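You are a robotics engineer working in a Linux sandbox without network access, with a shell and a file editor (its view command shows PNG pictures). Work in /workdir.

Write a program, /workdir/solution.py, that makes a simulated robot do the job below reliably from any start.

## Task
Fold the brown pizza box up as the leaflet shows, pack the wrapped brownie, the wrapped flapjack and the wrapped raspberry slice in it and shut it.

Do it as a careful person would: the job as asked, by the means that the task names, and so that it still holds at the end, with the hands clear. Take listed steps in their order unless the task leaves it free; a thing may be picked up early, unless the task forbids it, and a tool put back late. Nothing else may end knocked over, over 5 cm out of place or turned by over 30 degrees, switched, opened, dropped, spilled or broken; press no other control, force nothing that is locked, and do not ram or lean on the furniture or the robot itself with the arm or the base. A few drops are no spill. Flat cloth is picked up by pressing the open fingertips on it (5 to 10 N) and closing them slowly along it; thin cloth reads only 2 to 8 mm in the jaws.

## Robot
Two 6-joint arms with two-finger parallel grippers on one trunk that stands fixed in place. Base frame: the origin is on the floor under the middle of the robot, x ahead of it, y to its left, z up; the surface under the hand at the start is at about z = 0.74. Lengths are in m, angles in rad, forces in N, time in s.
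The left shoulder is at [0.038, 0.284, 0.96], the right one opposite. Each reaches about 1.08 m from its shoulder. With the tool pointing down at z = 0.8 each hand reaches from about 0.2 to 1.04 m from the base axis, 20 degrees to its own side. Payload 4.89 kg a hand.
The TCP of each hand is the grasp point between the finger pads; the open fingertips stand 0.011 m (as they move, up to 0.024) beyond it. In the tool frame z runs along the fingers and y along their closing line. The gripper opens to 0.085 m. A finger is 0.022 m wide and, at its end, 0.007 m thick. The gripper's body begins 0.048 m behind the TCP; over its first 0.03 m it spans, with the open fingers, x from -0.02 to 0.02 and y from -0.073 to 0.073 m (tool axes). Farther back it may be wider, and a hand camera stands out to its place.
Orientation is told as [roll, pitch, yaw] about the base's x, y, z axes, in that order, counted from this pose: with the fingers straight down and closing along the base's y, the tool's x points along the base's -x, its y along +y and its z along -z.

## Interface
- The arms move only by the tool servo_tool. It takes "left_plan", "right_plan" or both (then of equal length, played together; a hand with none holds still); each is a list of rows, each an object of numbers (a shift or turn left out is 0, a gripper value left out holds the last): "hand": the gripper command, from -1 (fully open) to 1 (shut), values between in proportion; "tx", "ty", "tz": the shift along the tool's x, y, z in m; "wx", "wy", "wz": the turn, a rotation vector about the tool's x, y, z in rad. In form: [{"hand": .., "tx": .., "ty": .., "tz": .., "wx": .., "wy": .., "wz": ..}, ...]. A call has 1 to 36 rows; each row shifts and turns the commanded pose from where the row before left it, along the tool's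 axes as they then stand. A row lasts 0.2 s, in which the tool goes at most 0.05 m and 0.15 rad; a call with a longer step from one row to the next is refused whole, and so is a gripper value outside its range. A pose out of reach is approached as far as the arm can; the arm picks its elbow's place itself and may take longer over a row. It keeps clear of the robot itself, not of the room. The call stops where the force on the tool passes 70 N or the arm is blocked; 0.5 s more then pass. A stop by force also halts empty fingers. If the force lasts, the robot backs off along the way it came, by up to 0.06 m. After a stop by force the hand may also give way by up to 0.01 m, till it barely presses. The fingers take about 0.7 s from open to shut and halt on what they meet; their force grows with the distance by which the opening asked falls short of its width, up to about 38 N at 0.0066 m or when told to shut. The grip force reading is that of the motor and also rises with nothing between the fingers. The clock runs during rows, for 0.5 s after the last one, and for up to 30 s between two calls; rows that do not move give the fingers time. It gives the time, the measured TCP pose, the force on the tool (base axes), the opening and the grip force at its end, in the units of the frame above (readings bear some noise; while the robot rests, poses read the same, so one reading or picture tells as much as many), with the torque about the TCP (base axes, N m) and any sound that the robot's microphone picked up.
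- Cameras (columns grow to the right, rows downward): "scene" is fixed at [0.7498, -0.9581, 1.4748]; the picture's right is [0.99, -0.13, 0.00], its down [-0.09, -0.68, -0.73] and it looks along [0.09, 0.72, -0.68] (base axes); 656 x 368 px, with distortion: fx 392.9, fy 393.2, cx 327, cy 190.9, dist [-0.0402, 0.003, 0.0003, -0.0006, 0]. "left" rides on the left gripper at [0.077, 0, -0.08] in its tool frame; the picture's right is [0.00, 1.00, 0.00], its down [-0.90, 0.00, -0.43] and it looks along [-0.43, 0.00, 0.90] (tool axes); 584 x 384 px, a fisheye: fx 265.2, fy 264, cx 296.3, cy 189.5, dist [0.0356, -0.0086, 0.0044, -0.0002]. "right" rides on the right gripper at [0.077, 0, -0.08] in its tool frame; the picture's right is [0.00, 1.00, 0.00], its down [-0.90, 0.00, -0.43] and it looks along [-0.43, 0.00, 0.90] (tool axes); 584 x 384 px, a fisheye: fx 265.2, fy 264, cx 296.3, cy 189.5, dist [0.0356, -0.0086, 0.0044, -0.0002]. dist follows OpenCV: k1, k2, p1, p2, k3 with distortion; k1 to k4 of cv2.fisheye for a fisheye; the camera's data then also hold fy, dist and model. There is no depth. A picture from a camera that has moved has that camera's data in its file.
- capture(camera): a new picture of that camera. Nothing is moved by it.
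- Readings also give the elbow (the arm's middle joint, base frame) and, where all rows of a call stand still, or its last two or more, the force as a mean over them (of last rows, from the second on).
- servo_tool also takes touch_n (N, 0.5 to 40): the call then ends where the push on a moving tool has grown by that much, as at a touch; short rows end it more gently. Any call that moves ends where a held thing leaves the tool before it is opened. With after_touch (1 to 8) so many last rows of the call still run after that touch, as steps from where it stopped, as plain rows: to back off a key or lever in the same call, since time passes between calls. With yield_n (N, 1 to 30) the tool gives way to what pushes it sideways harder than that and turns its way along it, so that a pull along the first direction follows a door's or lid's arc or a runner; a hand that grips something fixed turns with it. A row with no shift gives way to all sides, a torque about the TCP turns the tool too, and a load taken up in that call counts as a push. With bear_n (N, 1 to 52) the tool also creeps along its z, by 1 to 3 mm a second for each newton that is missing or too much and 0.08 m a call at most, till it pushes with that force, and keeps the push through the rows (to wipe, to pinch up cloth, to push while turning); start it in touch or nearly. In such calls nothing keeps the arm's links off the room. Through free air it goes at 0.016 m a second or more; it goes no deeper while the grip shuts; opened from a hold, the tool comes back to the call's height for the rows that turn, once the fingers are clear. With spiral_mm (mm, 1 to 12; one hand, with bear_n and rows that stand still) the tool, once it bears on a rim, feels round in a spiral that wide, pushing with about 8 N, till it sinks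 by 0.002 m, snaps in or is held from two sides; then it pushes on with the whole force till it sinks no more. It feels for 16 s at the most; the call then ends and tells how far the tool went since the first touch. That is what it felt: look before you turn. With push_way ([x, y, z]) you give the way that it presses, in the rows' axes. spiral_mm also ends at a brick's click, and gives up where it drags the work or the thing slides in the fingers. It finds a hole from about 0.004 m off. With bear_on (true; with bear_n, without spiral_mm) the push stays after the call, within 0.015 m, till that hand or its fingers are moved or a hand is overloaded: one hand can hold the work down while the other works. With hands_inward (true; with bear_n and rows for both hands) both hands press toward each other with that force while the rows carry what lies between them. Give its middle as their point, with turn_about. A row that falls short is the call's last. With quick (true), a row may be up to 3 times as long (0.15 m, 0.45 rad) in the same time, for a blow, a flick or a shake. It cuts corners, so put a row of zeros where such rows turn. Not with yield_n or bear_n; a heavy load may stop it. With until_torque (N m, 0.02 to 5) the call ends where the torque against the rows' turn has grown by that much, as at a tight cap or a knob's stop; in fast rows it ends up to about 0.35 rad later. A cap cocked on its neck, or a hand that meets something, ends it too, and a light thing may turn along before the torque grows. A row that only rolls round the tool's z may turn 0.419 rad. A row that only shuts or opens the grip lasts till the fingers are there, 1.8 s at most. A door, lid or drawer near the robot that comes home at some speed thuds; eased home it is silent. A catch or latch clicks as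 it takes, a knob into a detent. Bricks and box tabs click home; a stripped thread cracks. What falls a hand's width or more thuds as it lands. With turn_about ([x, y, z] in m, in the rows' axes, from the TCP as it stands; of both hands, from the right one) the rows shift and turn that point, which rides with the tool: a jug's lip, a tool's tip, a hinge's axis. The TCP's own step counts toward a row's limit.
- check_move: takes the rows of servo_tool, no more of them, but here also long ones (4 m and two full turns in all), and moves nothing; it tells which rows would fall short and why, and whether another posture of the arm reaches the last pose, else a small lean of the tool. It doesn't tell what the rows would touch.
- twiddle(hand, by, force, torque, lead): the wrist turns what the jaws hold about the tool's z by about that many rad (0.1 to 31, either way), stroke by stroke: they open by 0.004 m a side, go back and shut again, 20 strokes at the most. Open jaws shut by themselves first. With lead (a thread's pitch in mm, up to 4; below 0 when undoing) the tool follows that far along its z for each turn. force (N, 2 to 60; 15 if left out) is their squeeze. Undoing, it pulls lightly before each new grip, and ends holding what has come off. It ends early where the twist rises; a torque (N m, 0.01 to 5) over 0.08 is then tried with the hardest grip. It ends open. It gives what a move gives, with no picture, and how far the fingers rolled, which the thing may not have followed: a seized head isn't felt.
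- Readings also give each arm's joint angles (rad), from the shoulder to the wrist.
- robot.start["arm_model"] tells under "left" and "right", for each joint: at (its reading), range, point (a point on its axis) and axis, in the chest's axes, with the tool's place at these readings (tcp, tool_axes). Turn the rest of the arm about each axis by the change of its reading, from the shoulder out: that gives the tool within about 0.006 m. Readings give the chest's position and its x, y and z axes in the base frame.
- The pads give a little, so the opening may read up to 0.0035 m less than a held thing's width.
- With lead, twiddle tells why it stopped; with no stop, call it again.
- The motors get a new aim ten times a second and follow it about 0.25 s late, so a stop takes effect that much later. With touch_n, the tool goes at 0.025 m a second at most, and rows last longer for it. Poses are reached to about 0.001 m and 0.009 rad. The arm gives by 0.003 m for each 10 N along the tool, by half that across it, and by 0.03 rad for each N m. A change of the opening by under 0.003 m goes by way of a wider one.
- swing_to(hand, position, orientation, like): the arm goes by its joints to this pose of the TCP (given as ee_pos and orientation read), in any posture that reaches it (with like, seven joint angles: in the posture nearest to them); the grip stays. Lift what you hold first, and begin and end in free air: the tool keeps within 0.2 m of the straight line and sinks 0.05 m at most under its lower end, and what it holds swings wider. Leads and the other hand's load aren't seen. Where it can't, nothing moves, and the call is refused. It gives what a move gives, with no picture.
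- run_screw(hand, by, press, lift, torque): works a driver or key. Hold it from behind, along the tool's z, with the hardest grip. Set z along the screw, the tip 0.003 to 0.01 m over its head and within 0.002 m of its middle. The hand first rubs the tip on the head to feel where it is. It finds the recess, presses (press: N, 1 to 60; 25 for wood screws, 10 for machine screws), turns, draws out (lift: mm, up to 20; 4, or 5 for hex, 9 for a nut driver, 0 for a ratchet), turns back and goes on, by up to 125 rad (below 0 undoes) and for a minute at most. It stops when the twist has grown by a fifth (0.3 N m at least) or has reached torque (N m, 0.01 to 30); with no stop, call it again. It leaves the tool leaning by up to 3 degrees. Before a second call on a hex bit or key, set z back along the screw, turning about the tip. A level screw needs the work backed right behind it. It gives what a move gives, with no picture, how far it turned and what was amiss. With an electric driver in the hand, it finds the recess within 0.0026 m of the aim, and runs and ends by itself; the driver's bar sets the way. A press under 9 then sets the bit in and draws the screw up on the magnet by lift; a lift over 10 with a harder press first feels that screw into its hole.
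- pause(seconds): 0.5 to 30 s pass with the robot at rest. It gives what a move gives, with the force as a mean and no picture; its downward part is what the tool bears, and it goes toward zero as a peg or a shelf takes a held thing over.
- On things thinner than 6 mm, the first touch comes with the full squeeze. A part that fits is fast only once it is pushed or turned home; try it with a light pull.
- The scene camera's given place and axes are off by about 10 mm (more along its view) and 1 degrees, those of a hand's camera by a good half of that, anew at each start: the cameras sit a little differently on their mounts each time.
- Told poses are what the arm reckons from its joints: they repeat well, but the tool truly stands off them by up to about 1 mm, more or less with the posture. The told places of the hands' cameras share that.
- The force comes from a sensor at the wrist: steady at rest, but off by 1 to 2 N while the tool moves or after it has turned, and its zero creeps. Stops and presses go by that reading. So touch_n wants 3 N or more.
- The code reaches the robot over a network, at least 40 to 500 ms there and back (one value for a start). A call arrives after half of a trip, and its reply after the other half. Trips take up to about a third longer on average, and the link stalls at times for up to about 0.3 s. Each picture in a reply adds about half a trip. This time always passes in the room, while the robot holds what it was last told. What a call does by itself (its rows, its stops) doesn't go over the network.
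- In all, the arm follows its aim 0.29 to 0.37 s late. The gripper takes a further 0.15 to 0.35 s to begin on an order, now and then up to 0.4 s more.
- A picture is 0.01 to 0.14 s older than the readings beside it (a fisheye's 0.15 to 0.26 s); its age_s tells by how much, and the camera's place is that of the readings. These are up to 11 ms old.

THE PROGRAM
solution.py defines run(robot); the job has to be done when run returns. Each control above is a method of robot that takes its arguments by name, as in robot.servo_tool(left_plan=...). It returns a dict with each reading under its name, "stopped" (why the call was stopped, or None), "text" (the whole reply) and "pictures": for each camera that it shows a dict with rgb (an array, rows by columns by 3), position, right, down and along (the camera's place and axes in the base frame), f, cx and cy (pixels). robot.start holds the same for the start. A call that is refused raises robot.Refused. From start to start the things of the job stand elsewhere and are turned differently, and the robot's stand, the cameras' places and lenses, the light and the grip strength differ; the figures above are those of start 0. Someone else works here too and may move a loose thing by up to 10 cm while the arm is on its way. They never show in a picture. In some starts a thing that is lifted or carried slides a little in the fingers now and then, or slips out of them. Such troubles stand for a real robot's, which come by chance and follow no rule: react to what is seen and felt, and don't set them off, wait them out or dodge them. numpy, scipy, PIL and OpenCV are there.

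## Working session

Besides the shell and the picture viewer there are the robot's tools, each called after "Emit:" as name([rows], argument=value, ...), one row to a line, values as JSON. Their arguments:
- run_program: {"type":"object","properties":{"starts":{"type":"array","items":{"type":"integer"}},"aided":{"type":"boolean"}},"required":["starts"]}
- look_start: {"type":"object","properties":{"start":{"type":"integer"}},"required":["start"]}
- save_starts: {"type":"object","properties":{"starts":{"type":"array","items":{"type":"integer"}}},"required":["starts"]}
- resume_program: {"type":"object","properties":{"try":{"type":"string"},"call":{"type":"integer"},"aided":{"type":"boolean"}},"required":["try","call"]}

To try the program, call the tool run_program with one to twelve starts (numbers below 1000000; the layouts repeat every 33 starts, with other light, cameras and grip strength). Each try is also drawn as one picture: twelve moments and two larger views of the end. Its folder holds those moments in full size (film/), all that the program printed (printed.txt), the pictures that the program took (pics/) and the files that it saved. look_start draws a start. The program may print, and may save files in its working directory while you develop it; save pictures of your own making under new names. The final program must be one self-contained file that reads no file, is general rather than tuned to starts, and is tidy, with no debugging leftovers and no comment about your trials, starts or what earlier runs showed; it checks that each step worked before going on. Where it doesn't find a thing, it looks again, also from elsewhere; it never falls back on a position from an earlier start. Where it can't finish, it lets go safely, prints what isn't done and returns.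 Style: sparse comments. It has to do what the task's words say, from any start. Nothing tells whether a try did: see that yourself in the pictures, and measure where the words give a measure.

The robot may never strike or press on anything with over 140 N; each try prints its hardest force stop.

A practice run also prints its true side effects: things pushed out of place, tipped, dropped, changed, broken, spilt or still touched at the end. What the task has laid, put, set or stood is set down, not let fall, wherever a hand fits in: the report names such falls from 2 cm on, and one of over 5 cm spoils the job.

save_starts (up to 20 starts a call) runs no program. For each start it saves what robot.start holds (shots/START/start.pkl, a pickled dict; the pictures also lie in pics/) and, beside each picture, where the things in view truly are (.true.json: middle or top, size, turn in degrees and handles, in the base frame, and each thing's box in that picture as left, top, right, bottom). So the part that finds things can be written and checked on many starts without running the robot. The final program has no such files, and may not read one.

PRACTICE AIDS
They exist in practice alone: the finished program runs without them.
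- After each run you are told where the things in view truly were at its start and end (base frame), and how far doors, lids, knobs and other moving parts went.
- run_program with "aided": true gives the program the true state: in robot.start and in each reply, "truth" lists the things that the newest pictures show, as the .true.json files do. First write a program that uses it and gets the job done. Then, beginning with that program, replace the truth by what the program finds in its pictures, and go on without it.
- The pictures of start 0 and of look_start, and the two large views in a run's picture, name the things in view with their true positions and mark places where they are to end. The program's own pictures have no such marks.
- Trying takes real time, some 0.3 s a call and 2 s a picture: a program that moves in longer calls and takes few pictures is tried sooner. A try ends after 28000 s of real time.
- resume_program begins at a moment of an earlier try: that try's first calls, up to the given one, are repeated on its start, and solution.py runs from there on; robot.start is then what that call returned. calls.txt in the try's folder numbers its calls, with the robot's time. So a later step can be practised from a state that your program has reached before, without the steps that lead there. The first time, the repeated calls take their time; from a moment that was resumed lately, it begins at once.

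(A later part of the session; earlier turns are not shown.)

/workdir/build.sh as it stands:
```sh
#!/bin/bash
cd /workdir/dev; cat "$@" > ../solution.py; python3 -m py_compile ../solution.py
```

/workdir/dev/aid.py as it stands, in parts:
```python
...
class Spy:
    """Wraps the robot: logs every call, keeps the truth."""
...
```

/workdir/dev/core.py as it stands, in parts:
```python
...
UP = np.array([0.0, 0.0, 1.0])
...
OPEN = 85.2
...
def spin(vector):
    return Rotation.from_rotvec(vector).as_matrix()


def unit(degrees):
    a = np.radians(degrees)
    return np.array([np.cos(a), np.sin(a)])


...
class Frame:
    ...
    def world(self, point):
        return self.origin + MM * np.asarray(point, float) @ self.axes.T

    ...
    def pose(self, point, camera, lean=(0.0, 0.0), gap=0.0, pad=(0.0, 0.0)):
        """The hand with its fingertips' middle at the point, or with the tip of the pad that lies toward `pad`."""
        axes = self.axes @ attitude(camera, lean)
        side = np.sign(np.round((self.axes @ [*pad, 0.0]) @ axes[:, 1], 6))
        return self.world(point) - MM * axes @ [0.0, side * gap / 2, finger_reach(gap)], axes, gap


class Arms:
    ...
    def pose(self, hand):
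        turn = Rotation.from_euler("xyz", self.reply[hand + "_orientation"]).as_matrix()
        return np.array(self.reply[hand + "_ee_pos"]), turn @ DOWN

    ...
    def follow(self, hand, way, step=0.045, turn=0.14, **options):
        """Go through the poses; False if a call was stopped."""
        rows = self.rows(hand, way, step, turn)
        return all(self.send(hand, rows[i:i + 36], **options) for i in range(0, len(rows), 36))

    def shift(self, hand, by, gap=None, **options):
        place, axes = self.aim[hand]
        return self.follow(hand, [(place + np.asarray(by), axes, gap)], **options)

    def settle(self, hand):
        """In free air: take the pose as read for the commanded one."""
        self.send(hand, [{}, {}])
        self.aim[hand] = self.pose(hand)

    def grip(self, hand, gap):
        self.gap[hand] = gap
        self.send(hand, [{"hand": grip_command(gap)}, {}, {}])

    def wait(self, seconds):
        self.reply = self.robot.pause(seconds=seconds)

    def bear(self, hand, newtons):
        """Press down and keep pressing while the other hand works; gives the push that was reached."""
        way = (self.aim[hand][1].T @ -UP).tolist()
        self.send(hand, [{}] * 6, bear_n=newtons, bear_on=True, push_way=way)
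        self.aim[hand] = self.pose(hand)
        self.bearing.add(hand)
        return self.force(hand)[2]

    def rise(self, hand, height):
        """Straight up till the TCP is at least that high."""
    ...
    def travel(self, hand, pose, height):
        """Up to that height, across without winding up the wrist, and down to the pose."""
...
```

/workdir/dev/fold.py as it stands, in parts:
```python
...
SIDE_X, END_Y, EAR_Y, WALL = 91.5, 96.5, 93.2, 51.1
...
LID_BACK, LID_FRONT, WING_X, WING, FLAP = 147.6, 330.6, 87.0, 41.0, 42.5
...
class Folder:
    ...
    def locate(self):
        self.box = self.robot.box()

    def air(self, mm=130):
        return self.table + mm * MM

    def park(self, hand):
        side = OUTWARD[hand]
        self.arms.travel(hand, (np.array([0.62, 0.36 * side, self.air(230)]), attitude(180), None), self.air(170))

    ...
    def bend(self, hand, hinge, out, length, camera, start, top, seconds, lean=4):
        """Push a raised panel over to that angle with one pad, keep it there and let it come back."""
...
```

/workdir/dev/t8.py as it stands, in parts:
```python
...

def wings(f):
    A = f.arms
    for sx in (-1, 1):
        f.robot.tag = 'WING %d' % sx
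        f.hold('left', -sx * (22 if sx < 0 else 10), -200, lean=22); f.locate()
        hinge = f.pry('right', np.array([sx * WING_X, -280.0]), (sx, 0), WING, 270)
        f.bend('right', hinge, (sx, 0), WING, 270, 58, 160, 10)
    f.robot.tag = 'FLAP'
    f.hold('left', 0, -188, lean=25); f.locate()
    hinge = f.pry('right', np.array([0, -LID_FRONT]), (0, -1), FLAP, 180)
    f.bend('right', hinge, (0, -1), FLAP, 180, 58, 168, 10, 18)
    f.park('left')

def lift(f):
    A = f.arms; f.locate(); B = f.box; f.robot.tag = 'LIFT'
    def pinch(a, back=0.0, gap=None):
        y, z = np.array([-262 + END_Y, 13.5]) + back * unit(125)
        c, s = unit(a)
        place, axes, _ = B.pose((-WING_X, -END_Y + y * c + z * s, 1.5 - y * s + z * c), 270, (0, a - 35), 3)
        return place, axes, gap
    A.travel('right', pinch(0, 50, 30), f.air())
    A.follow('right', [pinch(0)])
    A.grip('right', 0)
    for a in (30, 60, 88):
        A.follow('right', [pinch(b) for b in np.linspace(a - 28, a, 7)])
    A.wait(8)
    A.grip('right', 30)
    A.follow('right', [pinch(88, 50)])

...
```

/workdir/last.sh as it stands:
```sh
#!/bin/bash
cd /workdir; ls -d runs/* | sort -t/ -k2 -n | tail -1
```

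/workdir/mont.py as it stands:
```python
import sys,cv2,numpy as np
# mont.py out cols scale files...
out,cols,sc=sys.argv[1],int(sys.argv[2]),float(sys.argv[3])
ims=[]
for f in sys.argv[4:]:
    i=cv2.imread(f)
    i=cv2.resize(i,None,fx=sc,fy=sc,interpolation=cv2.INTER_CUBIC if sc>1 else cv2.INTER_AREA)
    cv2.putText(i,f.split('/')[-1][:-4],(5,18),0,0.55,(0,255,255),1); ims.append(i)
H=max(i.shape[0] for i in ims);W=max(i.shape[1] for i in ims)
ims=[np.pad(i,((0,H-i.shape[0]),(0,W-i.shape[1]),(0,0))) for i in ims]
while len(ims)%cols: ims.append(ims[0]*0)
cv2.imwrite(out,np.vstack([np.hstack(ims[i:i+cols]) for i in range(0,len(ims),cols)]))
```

View /workdir/runs/031_start22/film.png

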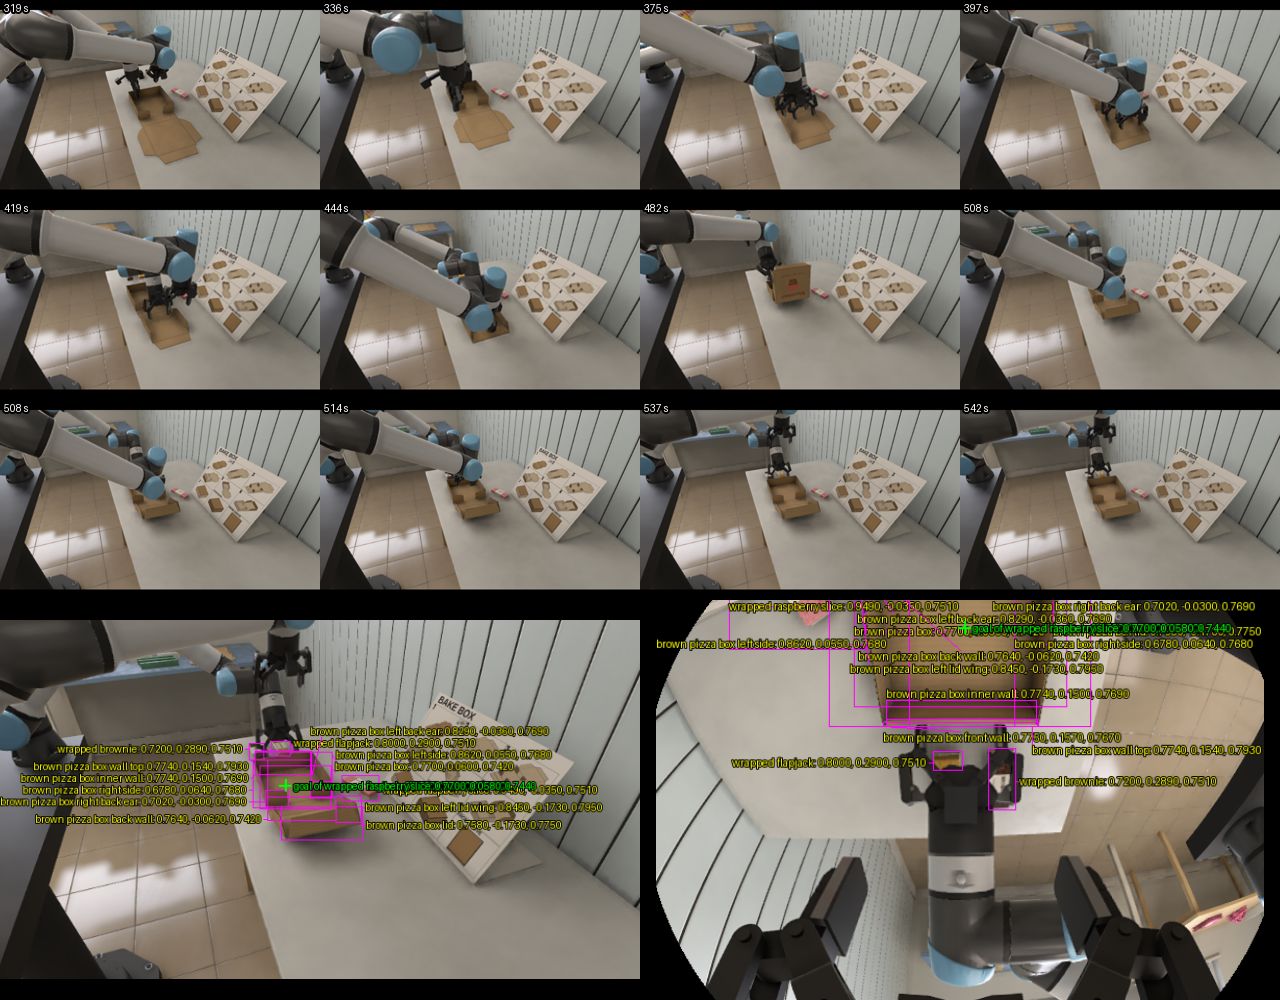

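```bash
cd /workdir
python3 - <<'E'
s=open('dev/t8.py').read()
a=s.index('def wings(f):'); b=s.index('def lift(f):')
open('dev/w.py','w').write(s[a:b])
E
cat > dev/t9.py <<'E'

def lid_point(alpha, beta, r, off=1.5):
    a, t = np.radians(alpha), np.radians(alpha + beta)
    return np.array([-END_Y - WALL * np.cos(a) - r * np.cos(t) - off * np.sin(t), 1.5 + WALL * np.sin(a) + r * np.sin(t) - off * np.cos(t)])

def lift(f):
    A = f.arms; f.locate(); B = f.box; f.robot.tag = 'LIFT'
    stop = lambda z: B.pose((0, 99, z), 90, (0, 28), OPEN)
    A.travel('left', stop(68), f.air()); A.follow('left', [stop(55)]); A.bear('left', 25)
    def pinch(a, back=0.0, gap=None):
        y, z = np.array([-262 + END_Y, 13.5]) + back * unit(125)
        c, s = unit(a)
        place, axes, _ = B.pose((-WING_X, -END_Y + y * c + z * s, 1.5 - y * s + z * c), 270, (0, a - 35), 3)
        return place, axes, gap
    A.travel('right', pinch(0, 50, 30), f.air())
    A.follow('right', [pinch(0)])
    A.grip('right', 0)
    for a in (30, 60, 88):
        A.follow('right', [pinch(b) for b in np.linspace(a - 28, a, 7)])
    A.wait(8)
    A.grip('right', 30)
    A.follow('right', [pinch(88, 50)])

def wipe(f, every=2):
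    A = f.arms; f.locate(); B = f.box; f.robot.tag = 'WIPE'
    def tips(alpha, beta, r, lean, off=1.5):
        return B.pose((0, *(lid_point(alpha, beta, r, off) - 11 * unit(lean))), 270, (0, -lean), OPEN)
    A.travel('right', tips(30, 0, 170, 35, 12), f.air(290))
    path = [(50, 2, 168, 35), (62, 12, 165, 35), (72, 30, 160, 35), (85, 22, 100, 35), (91, 20, 38, 35), (91, 30, 40, 33), (91, 40, 46, 30), (91, 50, 56, 28),
            (91, 60, 72, 25), (91, 70, 95, 22), (90, 78, 110, 22), (90, 84, 120, 22), (90, 88, 120, 22), (90, 91, 120, 22), (90, 93, 120, 22)]
    for p in path:
        f.robot.tag = str(p[:3])
        A.follow('right', [tips(*p)], step=0.01)
        if p[1] in (20, 60, 93): f.robot.capture(camera='left')
    A.wait(10)
    A.follow('right', [tips(90, 80, 120, 22)]); A.rise('right', f.air(200))
    A.rise('left', f.air(130))
    f.robot.capture(camera='scene'); A.wait(5)

def run(robot):
    robot = Spy(robot); f = Folder(robot); A = f.arms
    A.settle('left'); A.settle('right'); f.locate()
    lift(f); wipe(f)
E
./build.sh core.py aid.py fold.py t9.py
```

```text
(no output)
```

Emit:
resume_program(try="031_start22", call=189, aided=true)

```text
start 22: the program ran to its end; ended at 548 s after 43 calls; force stops 0; side effects: none; picture: runs/032_start22/film.png
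truly, at the start (base frame, m): brown pizza box middle [0.745, -0.111, 0.741], turned -179.0 degrees; wrapped brownie middle [0.742, 0.171, 0.751], turned -93.0 degrees; brown pizza box inside top [0.745, -0.113, 0.743], turned -179.0 degrees; wrapped flapjack middle [0.827, 0.169, 0.751], turned 63.0 degrees; wrapped raspberry slice middle [0.949, -0.035, 0.751], turned -70.0 degrees; brown pizza box right back ear middle [0.631, -0.236, 0.741], turned to 0.0 degrees (shut 90.0, open 0.0); brown pizza box back wall middle [0.748, -0.233, 0.741], turned to -0.0 degrees (shut 90.0, open 0.0); brown pizza box right lid wing middle [0.644, -0.356, 0.741], turned to 0.0 degrees (shut 90.0, open 0.0); brown pizza box right side middle [0.628, -0.114, 0.741], turned to 0.0 degrees (shut 90.0, open 0.0); brown pizza box inner wall middle [0.741, 0.068, 0.741], turned to 0.0 degrees (shut 90.0, open 0.0); brown pizza box lid middle [0.751, -0.35, 0.741], turned to 0.0 degrees (shut 90.0, open 0.0); brown pizza box right front ear middle [0.625, 0.009, 0.741], turned to -0.0 degrees (shut 90.0, open 0.0); brown pizza box wall top middle [0.742, 0.04, 0.741], turned to -0.0 degrees (shut 90.0, open 0.0); brown pizza box front wall middle [0.742, 0.011, 0.741], turned to -0.0 degrees (shut 90.0, open 0.0); brown pizza box left back ear middle [0.865, -0.23, 0.741], turned to 0.0 degrees (shut 90.0, open 0.0); brown pizza box left lid wing middle [0.858, -0.351, 0.741], turned to 0.0 degrees (shut 90.0, open 0.0)
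truly, at the end (base frame, m): brown pizza box middle [0.761, -0.007, 0.741], turned -179.0 degrees; wrapped brownie middle [0.72, 0.289, 0.751], turned 90.0 degrees; brown pizza box inside top [0.761, -0.008, 0.743], turned -179.0 degrees; wrapped flapjack middle [0.8, 0.29, 0.751], turned -90.0 degrees; wrapped raspberry slice middle [0.949, -0.035, 0.751], turned -70.0 degrees; brown pizza box wall top middle [0.76, 0.087, 0.793], turned to 78.1 degrees (shut 90.0, open 0.0); brown pizza box inner wall middle [0.76, 0.083, 0.769], turned to 100.9 degrees (shut 90.0, open 0.0); brown pizza box front wall middle [0.76, 0.09, 0.767], turned to 89.6 degrees (shut 90.0, open 0.0); brown pizza box right side middle [0.669, -0.008, 0.767], turned to 88.8 degrees (shut 90.0, open 0.0); brown pizza box left side middle [0.853, -0.005, 0.767], turned to 88.8 degrees (shut 90.0, open 0.0); brown pizza box right back ear middle [0.699, -0.101, 0.768], turned to 89.9 degrees (shut 90.0, open 0.0); brown pizza box left back ear middle [0.826, -0.098, 0.768], turned to 91.0 degrees (shut 90.0, open 0.0); brown pizza box back wall middle [0.763, -0.125, 0.755], turned to 32.9 degrees (shut 90.0, open 0.0); brown pizza box right lid wing middle [0.676, -0.217, 0.837], turned to 89.0 degrees (shut 90.0, open 0.0); brown pizza box left lid wing middle [0.85, -0.215, 0.837], turned to 91.6 degrees (shut 90.0, open 0.0); brown pizza box lid middle [0.764, -0.224, 0.818], turned to -0.9 degrees (shut 90.0, open 0.0)
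truly, parts that move: brown pizza box right back ear turns from 90 (shut) to 0 (open) degrees: 0 at the start, 0 to 90.1 on the way, 89.9 at the end; brown pizza box back wall turns from 90 (shut) to 0 (open) degrees: -0 at the start, -0.2 to 33.2 on the way, 32.9 at the end; brown pizza box right lid wing turns from 90 (shut) to 0 (open) degrees: 0 at the start, 0 to 149.5 on the way, 89 at the end; brown pizza box right side turns from 90 (shut) to 0 (open) degrees: 0 at the start, 0 to 88.9 on the way, 88.8 at the end; brown pizza box inner wall turns from 90 (shut) to 0 (open) degrees: 0 at the start, 0 to 100.9 on the way, 100.9 at the end; brown pizza box lid turns from 90 (shut) to 0 (open) degrees: 0 at the start, -2.3 to 9.1 on the way, -0.9 at the end; brown pizza box right front ear turns from 90 (shut) to 0 (open) degrees: -0 at the start, -0 to 90.1 on the way, 90.1 at the end; brown pizza box wall top turns from 90 (shut) to 0 (open) degrees: -0 at the start, -0 to 80.7 on the way, 78.1 at the end
```

```bash
cd /workdir && cat runs/032_start22/log.txt; python3 mont.py tmp/m.png 3 0.75 runs/032_start22/film/0[2-9]*.png runs/032_start22/p0*_l.png
```

```text
#1 457s L(619.9,359.7,959.3) F(0,-0,0) w85
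#2 459s R(764.4,-290.8,859.3) F(0,0,0) w85
#3 463s LIFT L(0.8,98.3,68.7) F(2,-3,2) w85 WT=78 IW=101 FW=90 LFE=90
#4 464s L(-0.0,99.2,67.8) F(2,-3,2) w85
#5 465s L(-0.1,98.9,55.5) F(2,-3,2) w85
#6 467s L(0.8,98.9,51.3) F(-1,-3,24) w86
#7 471s R(-87.4,-291.0,56.2) F(-1,7,-2) w30
#8 473s R(-87.2,-262.1,15.2) F(-1,7,-2) w30
#9 475s R(-87.3,-261.8,14.0) F(-1,7,-2) w3 box=(760,-5,742)-179/t0 RW=90
#10 477s R(-87.8,-235.7,96.1) F(1,1,-3) w3 box=(760,-5,744)-179/t2 LID=9
#11 479s R(-87.8,-169.1,152.4) F(5,-0,-2) w3 box=(761,-5,743)-179/t1 LID=4
#12 481s R(-88.0,-89.6,168.1) F(6,-2,-3) w3 box=(760,-5,742)-179/t0 LID=2
#13 490s box=(761,-5,742)-179/t0
#14 492s R(-87.7,-88.4,167.7) F(7,0,-3) w30 box=(761,-5,741)-179/t0 RW=89 BW=26
#15 494s R(-86.9,-49.1,197.6) F(7,1,-3) w30
#16 500s WIPE R(-0.3,-303.8,95.7) F(-0,6,-1) w85 FLAP=120 LID=-2
#17 501s R(-0.4,-302.9,95.1) F(-1,6,-1) w85 FLAP=122
#18 503s (50, 2, 168) R(-0.6,-241.7,165.7) F(-1,7,-2) w85 box=(761,-6,741)-179/t0 FLAP=98 LID=-1
#19 506s (62, 12, 165) R(-1.3,-174.6,198.3) F(-1,7,-2) w85
#20 508s (72, 30, 160) R(-0.4,-88.5,199.9) F(-1,7,-2) w85
#21 510s (85, 22, 100) R(-1.1,-81.7,141.2) F(-1,8,-2) w85 BW=33
#22 513s (91, 20, 38) R(-0.8,-92.1,81.5) F(-1,7,-2) w85
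#23 0s p023_l
#24 514s (91, 30, 40) R(-0.7,-84.8,80.9) F(-1,7,-2) w85
#25 515s (91, 40, 46) R(-0.1,-75.9,81.8) F(-1,7,-2) w85
#26 516s (91, 50, 56) R(-0.3,-62.0,82.7) F(-0,7,-2) w85
#27 518s (91, 60, 72) R(-0.9,-42.9,82.9) F(0,6,-2) w85
#28 0s p028_l
#29 519s (91, 70, 95) R(-0.5,-16.0,79.9) F(0,6,-2) w85
#30 521s (90, 78, 110) R(-0.9,1.4,71.2) F(0,6,-2) w85
#31 522s (90, 84, 120) R(-0.2,12.7,61.4) F(0,6,-3) w85
#32 523s (90, 88, 120) R(-0.5,13.8,52.6) F(1,7,-2) w85
#33 524s (90, 91, 120) R(-0.3,13.3,46.8) F(0,7,-2) w85
#34 525s (90, 93, 120) R(-0.8,13.5,43.1) F(1,6,-2) w85
#35 0s p035_l
#36 536s
#37 537s R(-0.5,11.6,69.2) F(0,7,-3) w85
#38 538s R(-1.7,11.4,188.2) F(0,6,-3) w85
#39 540s L(0.5,99.6,69.2) F(2,-3,2) w85 box=(761,-7,741)-179/t0 stopped in row 2 (left hand): the held thing left the tool; the commanded pose is now the measured one
#40 541s L(-0.1,99.2,120.5) F(1,-3,2) w85
#41 542s L(0.1,99.1,120.7) F(1,-3,2) w85
#42 0s p042_s
#43 548s
```

View /workdir/tmp/m.png

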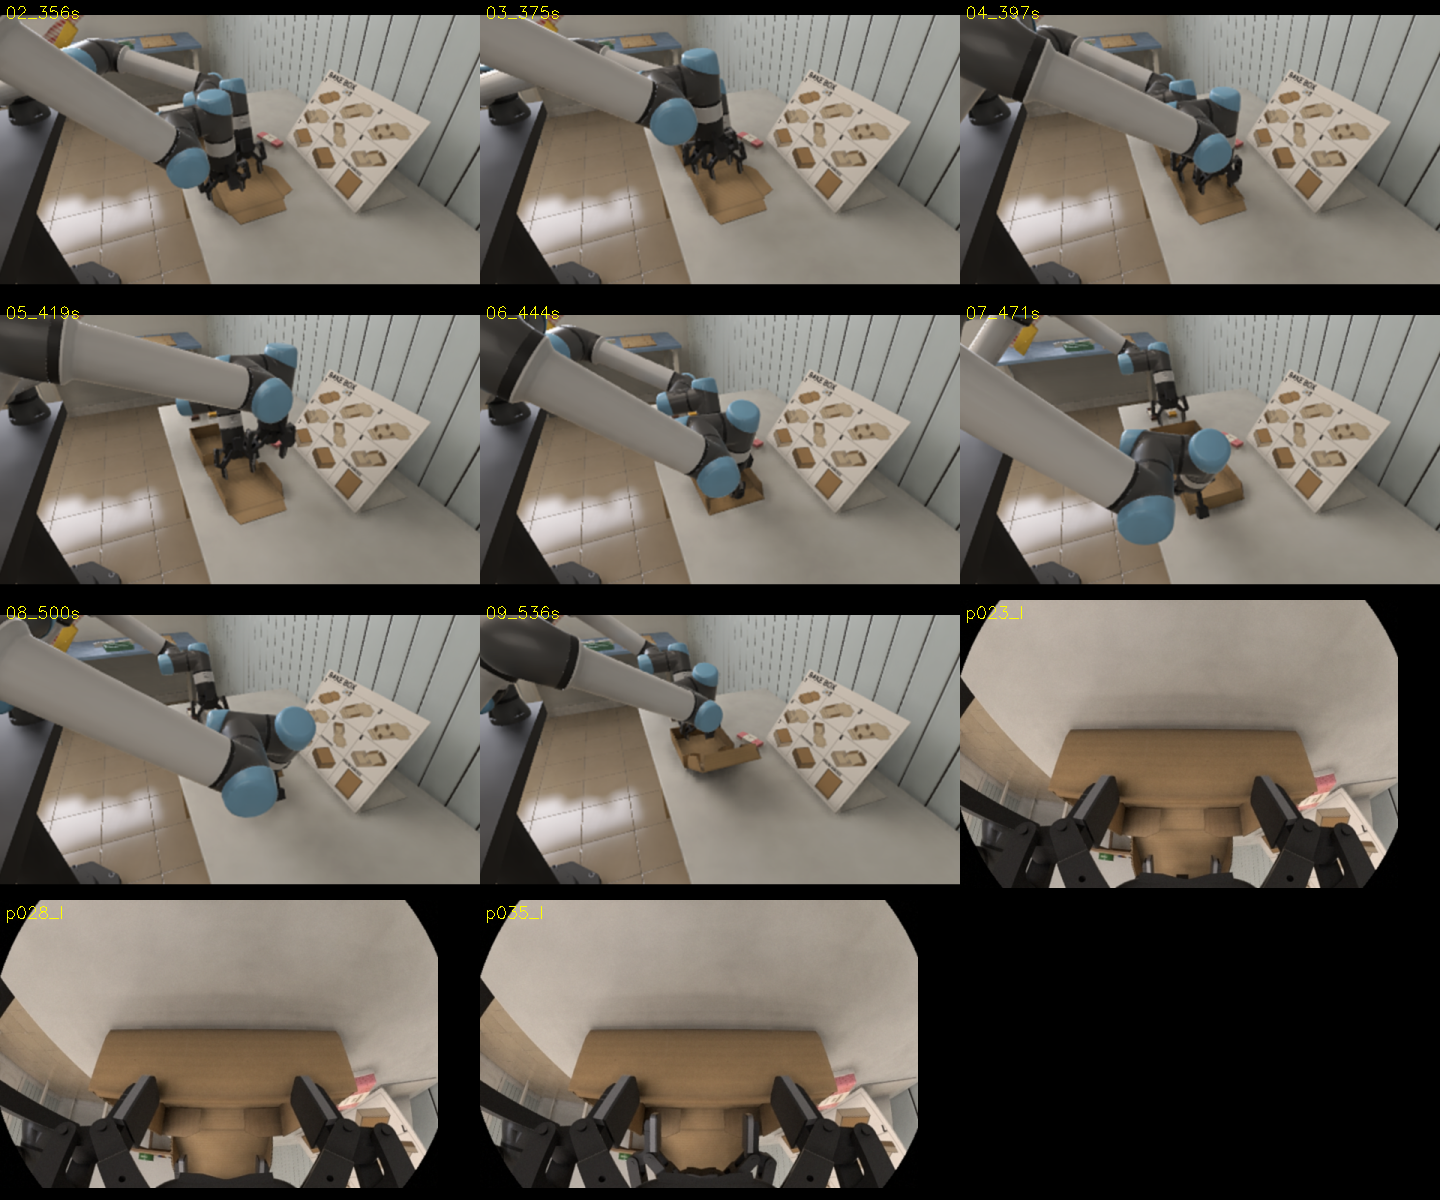

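```bash
cd /workdir && python3 - <<'E'
s=open('dev/t9.py').read()
s=s.replace("    A.travel('right', tips(30, 0, 170, 35, 12), f.air(290))\n","    A.travel('right', B.pose((0, -340, 70), 270, (0, -40), OPEN), f.air(220))\n    A.follow('right', [B.pose((0, -295, 70), 270, (0, -40), OPEN)])\n")
s=s.replace("path = [(50, 2, 168, 35),","path = [(35, 0, 168, 40), (50, 2, 168, 38),")
s=s.replace("""    A.settle('left'); A.settle('right'); f.locate()
    lift(f); wipe(f)""","""    A.bearing.add('left'); A.settle('right'); f.locate()
    wipe(f)""")
s=s.replace("f.robot.capture(camera='left')","f.robot.capture(camera='scene'); f.robot.capture(camera='right')")
open('dev/t9.py','w').write(s)
E
./build.sh core.py aid.py fold.py t9.py
```

```text
(no output)
```

Emit:
resume_program(try="032_start22", call=204, aided=true)

```text
start 22: the program ran to its end; ended at 554 s after 34 calls; force stops 0; side effects: bake box lid is still touched; picture: runs/033_start22/film.png
truly, at the start (base frame, m): brown pizza box middle [0.745, -0.111, 0.741], turned -179.0 degrees; wrapped brownie middle [0.742, 0.171, 0.751], turned -93.0 degrees; brown pizza box inside top [0.745, -0.113, 0.743], turned -179.0 degrees; wrapped flapjack middle [0.827, 0.169, 0.751], turned 63.0 degrees; wrapped raspberry slice middle [0.949, -0.035, 0.751], turned -70.0 degrees; brown pizza box right back ear middle [0.631, -0.236, 0.741], turned to 0.0 degrees (shut 90.0, open 0.0); brown pizza box back wall middle [0.748, -0.233, 0.741], turned to -0.0 degrees (shut 90.0, open 0.0); brown pizza box right lid wing middle [0.644, -0.356, 0.741], turned to 0.0 degrees (shut 90.0, open 0.0); brown pizza box right side middle [0.628, -0.114, 0.741], turned to 0.0 degrees (shut 90.0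, open 0.0); brown pizza box inner wall middle [0.741, 0.068, 0.741], turned to 0.0 degrees (shut 90.0, open 0.0); brown pizza box lid middle [0.751, -0.35, 0.741], turned to 0.0 degrees (shut 90.0, open 0.0); brown pizza box right front ear middle [0.625, 0.009, 0.741], turned to -0.0 degrees (shut 90.0, open 0.0); brown pizza box wall top middle [0.742, 0.04, 0.741], turned to -0.0 degrees (shut 90.0, open 0.0); brown pizza box front wall middle [0.742, 0.011, 0.741], turned to -0.0 degrees (shut 90.0, open 0.0); brown pizza box left back ear middle [0.865, -0.23, 0.741], turned to 0.0 degrees (shut 90.0, open 0.0); brown pizza box left lid wing middle [0.858, -0.351, 0.741], turned to 0.0 degrees (shut 90.0, open 0.0)
truly, at the end (base frame, m): brown pizza box middle [0.762, -0.006, 0.741], turned -179.0 degrees; wrapped brownie middle [0.72, 0.289, 0.751], turned 90.0 degrees; brown pizza box inside top [0.762, -0.008, 0.743], turned -179.0 degrees; wrapped flapjack middle [0.8, 0.29, 0.751], turned -90.0 degrees; wrapped raspberry slice middle [0.949, -0.035, 0.751], turned -70.0 degrees; brown pizza box lid flap middle [0.761, 0.031, 0.902], turned to 96.9 degrees (shut 90.0, open 0.0); brown pizza box wall top middle [0.76, 0.088, 0.793], turned to 78.0 degrees (shut 90.0, open 0.0); brown pizza box lid middle [0.762, -0.047, 0.855], turned to 57.7 degrees (shut 90.0, open 0.0); brown pizza box inner wall middle [0.76, 0.084, 0.769], turned to 101.0 degrees (shut 90.0, open 0.0); brown pizza box front wall middle [0.76, 0.091, 0.767], turned to 89.6 degrees (shut 90.0, open 0.0); brown pizza box left lid wing middle [0.849, -0.029, 0.843], turned to 91.0 degrees (shut 90.0, open 0.0); brown pizza box right lid wing middle [0.675, -0.033, 0.843], turned to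 89.0 degrees (shut 90.0, open 0.0); brown pizza box right side middle [0.67, -0.008, 0.767], turned to 89.5 degrees (shut 90.0, open 0.0); brown pizza box left side middle [0.853, -0.004, 0.767], turned to 89.5 degrees (shut 90.0, open 0.0); brown pizza box back wall middle [0.764, -0.108, 0.767], turned to 78.1 degrees (shut 90.0, open 0.0); brown pizza box left back ear middle [0.827, -0.098, 0.767], turned to 88.8 degrees (shut 90.0, open 0.0)
truly, parts that move: brown pizza box right back ear turns from 90 (shut) to 0 (open) degrees: 0 at the start, 0 to 90.8 on the way, 89.1 at the end; brown pizza box back wall turns from 90 (shut) to 0 (open) degrees: -0 at the start, -0.1 to 90.6 on the way, 78.1 at the end; brown pizza box right lid wing turns from 90 (shut) to 0 (open) degrees: 0 at the start, 0 to 89.8 on the way, 89 at the end; brown pizza box right side turns from 90 (shut) to 0 (open) degrees: 0 at the start, 0 to 89.5 on the way, 89.5 at the end; brown pizza box inner wall turns from 90 (shut) to 0 (open) degrees: 0 at the start, 0 to 101 on the way, 101 at the end; brown pizza box lid turns from 90 (shut) to 0 (open) degrees: 0 at the start, -2.1 to 91.9 on the way, 57.7 at the end; brown pizza box right front ear turns from 90 (shut) to 0 (open) degrees: -0 at the start, -0 to 90.1 on the way, 90.1 at the end; brown pizza box wall top turns from 90 (shut) to 0 (open) degrees: -0 at the start, -0 to 78.3 on the way, 78 at the end
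```

```bash
cd /workdir && R=$(./last.sh); cat $R/log.txt; python3 mont.py tmp/m.png 2 1 $R/p0*.png
```

```text
#1 495s R(674.5,-54.6,937.0) F(7,1,-3) w30
#2 500s WIPE R(-0.9,-331.6,60.0) F(-2,8,-2) w30 FLAP=97 LID=-2 LW=92
#3 501s R(-0.3,-332.0,60.6) F(-1,8,-2) w30
#4 502s R(-0.1,-286.7,60.3) F(-2,7,-2) w30 box=(761,-6,741)-179/t0
#5 504s (35, 0, 168) R(0.7,-277.3,109.1) F(-1,8,-2) w30 LID=-1
#6 506s (50, 2, 168) R(0.8,-234.7,155.5) F(-2,7,-2) w30 LID=1
#7 508s (62, 12, 165) R(0.6,-169.1,187.8) F(-1,7,-2) w30 LID=4
#8 511s (72, 30, 160) R(1.0,-82.7,190.8) F(-1,7,-2) w30 LID=9
#9 513s (85, 22, 100) R(0.9,-75.9,132.4) F(-0,6,1) w30 LID=20 BW=90
#10 515s (91, 20, 38) R(0.7,-86.6,73.9) F(-1,6,3) w30 LID=37
#11 0s p011_s
#12 0s p012_r
#13 517s (91, 30, 40) R(0.6,-80.3,71.2) F(-1,4,-0) w30 LID=48
#14 518s (91, 40, 46) R(0.8,-71.6,71.9) F(-1,4,-1) w30 LID=56 RBE=91
#15 520s (91, 50, 56) R(1.0,-58.2,73.3) F(-1,3,0) w30 LID=64
#16 521s (91, 60, 72) R(0.4,-38.5,73.4) F(0,5,-1) w30 LID=73
#17 0s p017_s
#18 0s p018_r
#19 523s (91, 70, 95) R(0.7,-12.5,69.7) F(0,6,-1) w30 LID=81
#20 524s (90, 78, 110) R(0.8,5.0,61.3) F(1,6,-1) w30 LID=88 RBE=90
#21 526s (90, 84, 120) R(1.7,14.9,54.1) F(1,2,5) w30 LID=92 FLAP=99 LS=90 RS=90
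#22 528s (90, 88, 120) R(2.0,16.1,53.6) F(-1,2,20) w22 FLAP=102
#23 528s (90, 91, 120) R(2.2,16.6,52.5) F(-3,1,29) w31
#24 530s (90, 93, 120) R(2.3,16.7,52.4) F(-5,1,37) w31 BW=91
#25 0s p025_s
#26 0s p026_r
#27 541s box=(762,-6,741)-179/t0 FLAP=103 LW=91 BW=90
#28 542s R(-0.2,15.8,58.4) F(0,6,-2) w32 LID=90 FLAP=97 stopped in row 1 (right hand): the held thing left the tool; the commanded pose is now the measured one
#29 544s R(0.5,15.5,177.8) F(1,7,-3) w30 LID=60 BW=82 RBE=89
#30 546s L(0.4,99.9,68.8) F(2,-3,1) w85 LID=58 BW=78 LBE=89 stopped in row 2 (left hand): the held thing left the tool; the commanded pose is now the measured one
#31 547s L(-0.9,100.3,121.3) F(2,-3,2) w85
#32 548s L(-0.8,100.2,120.9) F(2,-3,2) w85
#33 0s p033_s
#34 554s
```

View /workdir/tmp/m.png

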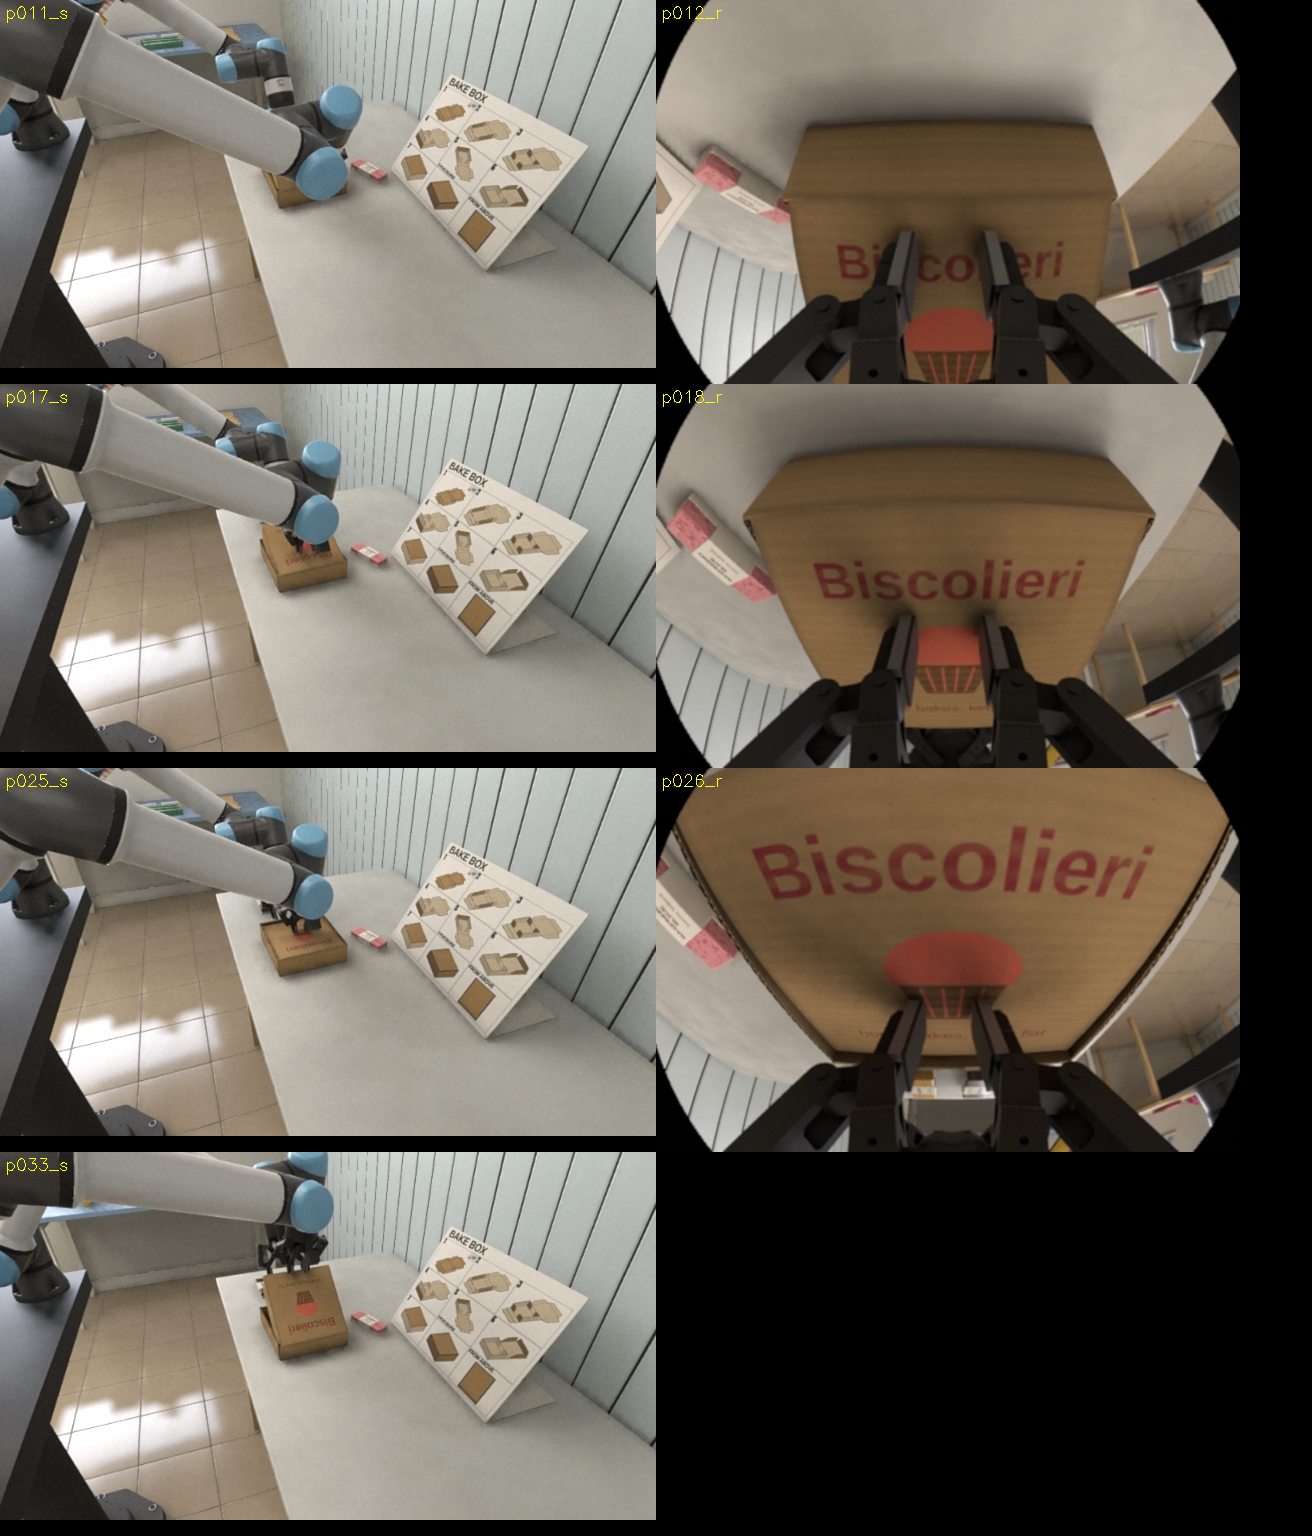

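```bash
cd /workdir
cat > dev/t9.py <<'E'

def lid_point(alpha, beta, r, off=1.5):
    a, t = np.radians(alpha), np.radians(alpha + beta)
    return np.array([-END_Y - WALL * np.cos(a) - r * np.cos(t) - off * np.sin(t), 1.5 + WALL * np.sin(a) + r * np.sin(t) - off * np.cos(t)])

def lift(f):
    A = f.arms; f.locate(); B = f.box; f.robot.tag = 'LIFT'
    stop = lambda z: B.pose((0, 95, z), 90, (0, 30), OPEN)
    A.travel('left', stop(68), f.air()); A.follow('left', [stop(56)]); A.bear('left', 25)
    def pinch(a, back=0.0, gap=None):
        y, z = np.array([-262 + END_Y, 13.5]) + back * unit(125)
        c, s = unit(a)
        place, axes, _ = B.pose((-WING_X, -END_Y + y * c + z * s, 1.5 - y * s + z * c), 270, (0, a - 35), 3)
        return place, axes, gap
    A.travel('right', pinch(0, 50, 30), f.air())
    A.follow('right', [pinch(0)])
    A.grip('right', 0)
    A.follow('right', [pinch(b) for b in np.linspace(0, 88, 23)])
    A.wait(8)
    A.grip('right', 30)
    A.follow('right', [pinch(88, 50)])

def wipe(f, every=2):
    A = f.arms; f.locate(); B = f.box; f.robot.tag = 'WIPE'
    def tips(alpha, beta, r, lean):
        off = 1.5 + 11 * abs(np.sin(np.radians(180 - alpha - beta - lean)))
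        return B.pose((0, *lid_point(alpha, beta, r, off)), 270, (0, -lean), 0)
    def go(*path):
        for p in path:
            f.robot.tag = str(p[:3])
            A.follow('right', [tips(*p)], step=0.01)
    A.travel('right', B.pose((0, -345, 70), 270, (0, -40), 0), f.air(220))
    A.follow('right', [B.pose((0, -295, 70), 270, (0, -40), 0)])
    go((35, 0, 165, 40), (50, 2, 165, 38), (65, 5, 160, 35), (80, 10, 140, 35), (90, 18, 100, 35), (92, 30, 70, 35), (92, 45, 70, 32), (91, 58, 80, 28), (90, 69, 100, 24))
    f.robot.tag = 'TUCK'
    place, axes = A.aim['left']; place = place - UP * 0.005; pivot = B.world((0, 98, 54))
    def rolled(a):
        turn = spin(B.axes[:, 0] * np.radians(a))
        return pivot + turn @ (place - pivot), turn @ axes, None
    for a in (0, 7, 14, 21):
        A.follow('left', [rolled(a)], turn=0.04)
    f.robot.capture(camera='left')
    go((90, 73, 100, 24), (90, 77, 100, 24), (90, 80, 100, 24))
    f.robot.capture(camera='left')
    A.follow('left', [rolled(10)], turn=0.04); A.shift('left', UP * 0.02); A.shift('left', [0, 0.06, 0.06])
    go((90, 84, 125, 22), (90, 88, 150, 20), (90, 91, 150, 20), (90, 93, 150, 20))
    A.wait(10)
    A.shift('right', UP * 0.02); A.rise('right', f.air(200))
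    f.robot.capture(camera='scene'); f.robot.capture(camera='right'); A.wait(30); f.robot.capture(camera='scene')

def run(robot):
    robot = Spy(robot); f = Folder(robot); A = f.arms
    A.bearing.add('left'); f.locate()
    f.bend('right', np.array([0, -LID_FRONT]), (0, -1), FLAP, 180, 58, 108, 1, 4)
    f.park('left')
    lift(f); wipe(f)
E
./build.sh core.py aid.py fold.py t9.py
```

```text
(no output)
```

Emit:
resume_program(try="031_start22", call=181, aided=true)

```text
start 22: the program ran to its end; ended at 566 s after 55 calls; force stops 0; side effects: bake box lid is still touched; picture: runs/034_start22/film.png
truly, at the start (base frame, m): brown pizza box middle [0.745, -0.111, 0.741], turned -179.0 degrees; wrapped brownie middle [0.742, 0.171, 0.751], turned -93.0 degrees; brown pizza box inside top [0.745, -0.113, 0.743], turned -179.0 degrees; wrapped flapjack middle [0.827, 0.169, 0.751], turned 63.0 degrees; wrapped raspberry slice middle [0.949, -0.035, 0.751], turned -70.0 degrees; brown pizza box right back ear middle [0.631, -0.236, 0.741], turned to 0.0 degrees (shut 90.0, open 0.0); brown pizza box back wall middle [0.748, -0.233, 0.741], turned to -0.0 degrees (shut 90.0, open 0.0); brown pizza box right lid wing middle [0.644, -0.356, 0.741], turned to 0.0 degrees (shut 90.0, open 0.0); brown pizza box right side middle [0.628, -0.114, 0.741], turned to 0.0 degrees (shut 90.0, open 0.0); brown pizza box inner wall middle [0.741, 0.068, 0.741], turned to 0.0 degrees (shut 90.0, open 0.0); brown pizza box lid middle [0.751, -0.35, 0.741], turned to 0.0 degrees (shut 90.0, open 0.0); brown pizza box right front ear middle [0.625, 0.009, 0.741], turned to -0.0 degrees (shut 90.0, open 0.0); brown pizza box wall top middle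 [0.742, 0.04, 0.741], turned to -0.0 degrees (shut 90.0, open 0.0); brown pizza box front wall middle [0.742, 0.011, 0.741], turned to -0.0 degrees (shut 90.0, open 0.0); brown pizza box left back ear middle [0.865, -0.23, 0.741], turned to 0.0 degrees (shut 90.0, open 0.0); brown pizza box left lid wing middle [0.858, -0.351, 0.741], turned to 0.0 degrees (shut 90.0, open 0.0)
truly, at the end (base frame, m): brown pizza box middle [0.761, 0.04, 0.741], turned -179.0 degrees; wrapped brownie middle [0.72, 0.289, 0.751], turned 90.0 degrees; wrapped flapjack middle [0.8, 0.29, 0.751], turned -90.0 degrees; wrapped raspberry slice middle [0.949, -0.035, 0.751], turned -70.0 degrees; brown pizza box lid flap middle [0.76, 0.071, 0.928], turned to 51.6 degrees (shut 90.0, open 0.0); brown pizza box wall top middle [0.759, 0.134, 0.793], turned to 78.0 degrees (shut 90.0, open 0.0); brown pizza box front wall middle [0.759, 0.137, 0.767], turned to 89.6 degrees (shut 90.0, open 0.0); brown pizza box inner wall middle [0.759, 0.13, 0.769], turned to 101.0 degrees (shut 90.0, open 0.0); brown pizza box lid middle [0.762, -0.01, 0.86], turned to 56.7 degrees (shut 90.0, open 0.0); brown pizza box left lid wing middle [0.848, 0.009, 0.849], turned to 91.5 degrees (shut 90.0, open 0.0); brown pizza box right lid wing middle [0.674, 0.006, 0.849], turned to 89.0 degrees (shut 90.0, open 0.0); brown pizza box right side middle [0.669, 0.038, 0.767], turned to 89.0 degrees (shut 90.0, open 0.0); brown pizza box left side middle [0.853, 0.042, 0.767], turned to 89.0 degrees (shut 90.0, open 0.0); brown pizza box back wall middle [0.763, -0.063, 0.766], turned to 74.4 degrees (shut 90.0, open 0.0); brown pizza box right back ear middle [0.699, -0.055, 0.767], turned to 88.4 degrees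 (shut 90.0, open 0.0)
truly, parts that move: brown pizza box right back ear turns from 90 (shut) to 0 (open) degrees: 0 at the start, 0 to 90.1 on the way, 88.4 at the end; brown pizza box back wall turns from 90 (shut) to 0 (open) degrees: -0 at the start, -0.2 to 90.5 on the way, 74.4 at the end; brown pizza box right lid wing turns from 90 (shut) to 0 (open) degrees: 0 at the start, 0 to 149.5 on the way, 89 at the end; brown pizza box right side turns from 90 (shut) to 0 (open) degrees: 0 at the start, 0 to 89.1 on the way, 89 at the end; brown pizza box inner wall turns from 90 (shut) to 0 (open) degrees: 0 at the start, 0 to 101 on the way, 101 at the end; brown pizza box lid turns from 90 (shut) to 0 (open) degrees: 0 at the start, -2.6 to 86.2 on the way, 56.7 at the end; brown pizza box right front ear turns from 90 (shut) to 0 (open) degrees: -0 at the start, -0 to 90.1 on the way, 90.1 at the end; brown pizza box wall top turns from 90 (shut) to 0 (open) degrees: -0 at the start, -0 to 80.7 on the way, 78 at the end
```

```bash
cd /workdir && R=$(./last.sh); cat $R/log.txt; python3 mont.py tmp/m.png 2 1 $R/p0*.png
```

```text
#1 432s R(-0.4,-274.1,33.3) F(1,-3,2) w85 FLAP=118
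#2 434s
#3 436s R(0.0,-317.0,12.2) F(0,1,1) w85 FLAP=64
#4 438s R(-0.6,-319.4,115.0) F(-0,0,0) w85
#5 439s L(2.0,-188.8,133.9) F(1,-3,1) w85
#6 440s L(2.1,-188.8,133.8) F(1,-3,2) w85
#7 444s L(-134.7,366.3,219.2) F(0,-1,1) w85 RFE=90
#8 445s L(-133.2,366.7,218.7) F(-0,-0,1) w85
#9 449s LIFT L(1.0,94.6,67.7) F(1,-3,2) w85 FW=90 LFE=90
#10 450s L(-0.5,94.9,67.6) F(1,-3,2) w85
#11 451s L(-0.3,95.0,56.3) F(1,-3,2) w85
#12 453s L(0.7,96.3,52.4) F(0,-1,22) w86
#13 457s R(-87.4,-286.3,52.7) F(-1,8,-2) w30
#14 458s R(-86.9,-290.3,57.1) F(-1,8,-2) w30
#15 460s R(-87.5,-260.9,16.8) F(-1,7,-2) w30
#16 463s R(-87.1,-260.2,16.6) F(0,7,-2) w3 box=(760,-5,742)-179/t0 RW=90
#17 468s R(-86.4,-91.5,173.6) F(5,-2,-3) w3 box=(761,-6,745)-179/t2 LID=4
#18 477s box=(761,-7,745)-179/t2 LID=3
#19 478s R(-86.6,-90.0,173.8) F(7,0,-3) w30 box=(761,-7,741)-179/t0 RW=89 BW=23
#20 480s R(-86.9,-51.3,204.5) F(7,1,-3) w30
#21 484s WIPE R(0.1,-343.5,69.7) F(-1,8,-2) w0 LID=-3
#22 485s R(0.3,-345.1,70.0) F(-2,8,-2) w0
#23 486s R(0.4,-295.5,71.3) F(-1,7,-2) w0 LID=-2
#24 488s (35, 0, 165) R(0.2,-281.7,117.3) F(-2,8,-3) w0 LID=-1
#25 490s (50, 2, 165) R(0.0,-243.0,165.5) F(-2,8,-2) w0 LID=2
#26 492s (65, 5, 160) R(0.5,-187.8,198.2) F(-1,7,-2) w0 LID=4
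#27 495s (80, 10, 140) R(0.7,-118.9,197.2) F(-1,6,-2) w0 LID=7
#28 497s (90, 18, 100) R(0.5,-75.6,156.5) F(-0,6,-1) w0 LID=15
#29 498s (92, 30, 70) R(0.3,-64.2,122.4) F(-1,6,-0) w0 LID=29 BW=90
#30 500s (92, 45, 70) R(0.7,-47.7,109.4) F(-1,5,-1) w0 LID=43
#31 501s (91, 58, 80) R(0.0,-28.9,102.5) F(-1,6,-0) w0 LID=55
#32 502s (90, 69, 100) R(-0.3,-4.9,98.3) F(0,5,-2) w0 LID=64
#33 503s TUCK L(1.2,99.9,48.3) F(0,-1,33) w88
#34 505s L(1.4,100.9,48.3) F(2,4,31) w88
#35 507s L(1.5,101.3,49.1) F(1,4,32) w88 FLAP=65
#36 508s L(1.6,102.0,50.1) F(-1,5,33) w88 LID=63 FLAP=77
#37 0s p037_l
#38 510s (90, 73, 100) R(-0.4,-3.0,93.6) F(-0,4,2) w0 box=(761,-8,741)-179/t0 LID=67 FW=91 FLAP=79
#39 511s (90, 77, 100) R(-0.2,-0.8,87.6) F(-2,4,2) w0 box=(762,-8,741)-179/t0 LID=71 FLAP=86
#40 512s (90, 80, 100) R(-0.1,0.6,83.0) F(-1,4,1) w0 LID=74 FLAP=90
#41 0s p041_l
#42 514s L(1.3,101.1,48.6) F(1,2,32) w88 FLAP=88 FW=90
#43 515s L(-1.3,99.9,52.2) F(2,-2,2) w85 FLAP=91 stopped in row 1 (left hand): the held thing left the tool; the commanded pose is now the measured one
#44 516s L(-0.5,160.1,111.9) F(1,-3,1) w85 FLAP=65
#45 518s (90, 84, 125) R(0.6,26.6,79.9) F(0,6,-1) w0 box=(761,16,741)-179/t0 LID=76
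#46 519s (90, 88, 150) R(0.3,52.5,73.3) F(1,6,-1) w0 box=(761,40,741)-179/t0 LID=80 FLAP=64
#47 520s (90, 91, 150) R(0.6,53.8,66.3) F(-1,7,2) w0 LID=84 FLAP=54
#48 521s (90, 93, 150) R(0.7,54.0,63.7) F(-1,6,4) w0 LID=86 FLAP=42
#49 532s FLAP=40
#50 533s R(-0.1,52.7,80.5) F(1,6,-2) w0 LID=79 FLAP=51 BW=88
#51 535s R(0.6,50.4,187.4) F(1,6,-2) w0 FLAP=52 LID=57 BW=74
#52 0s p052_s RBE=88
#53 0s p053_r
#54 566s
#55 0s p055_s
```

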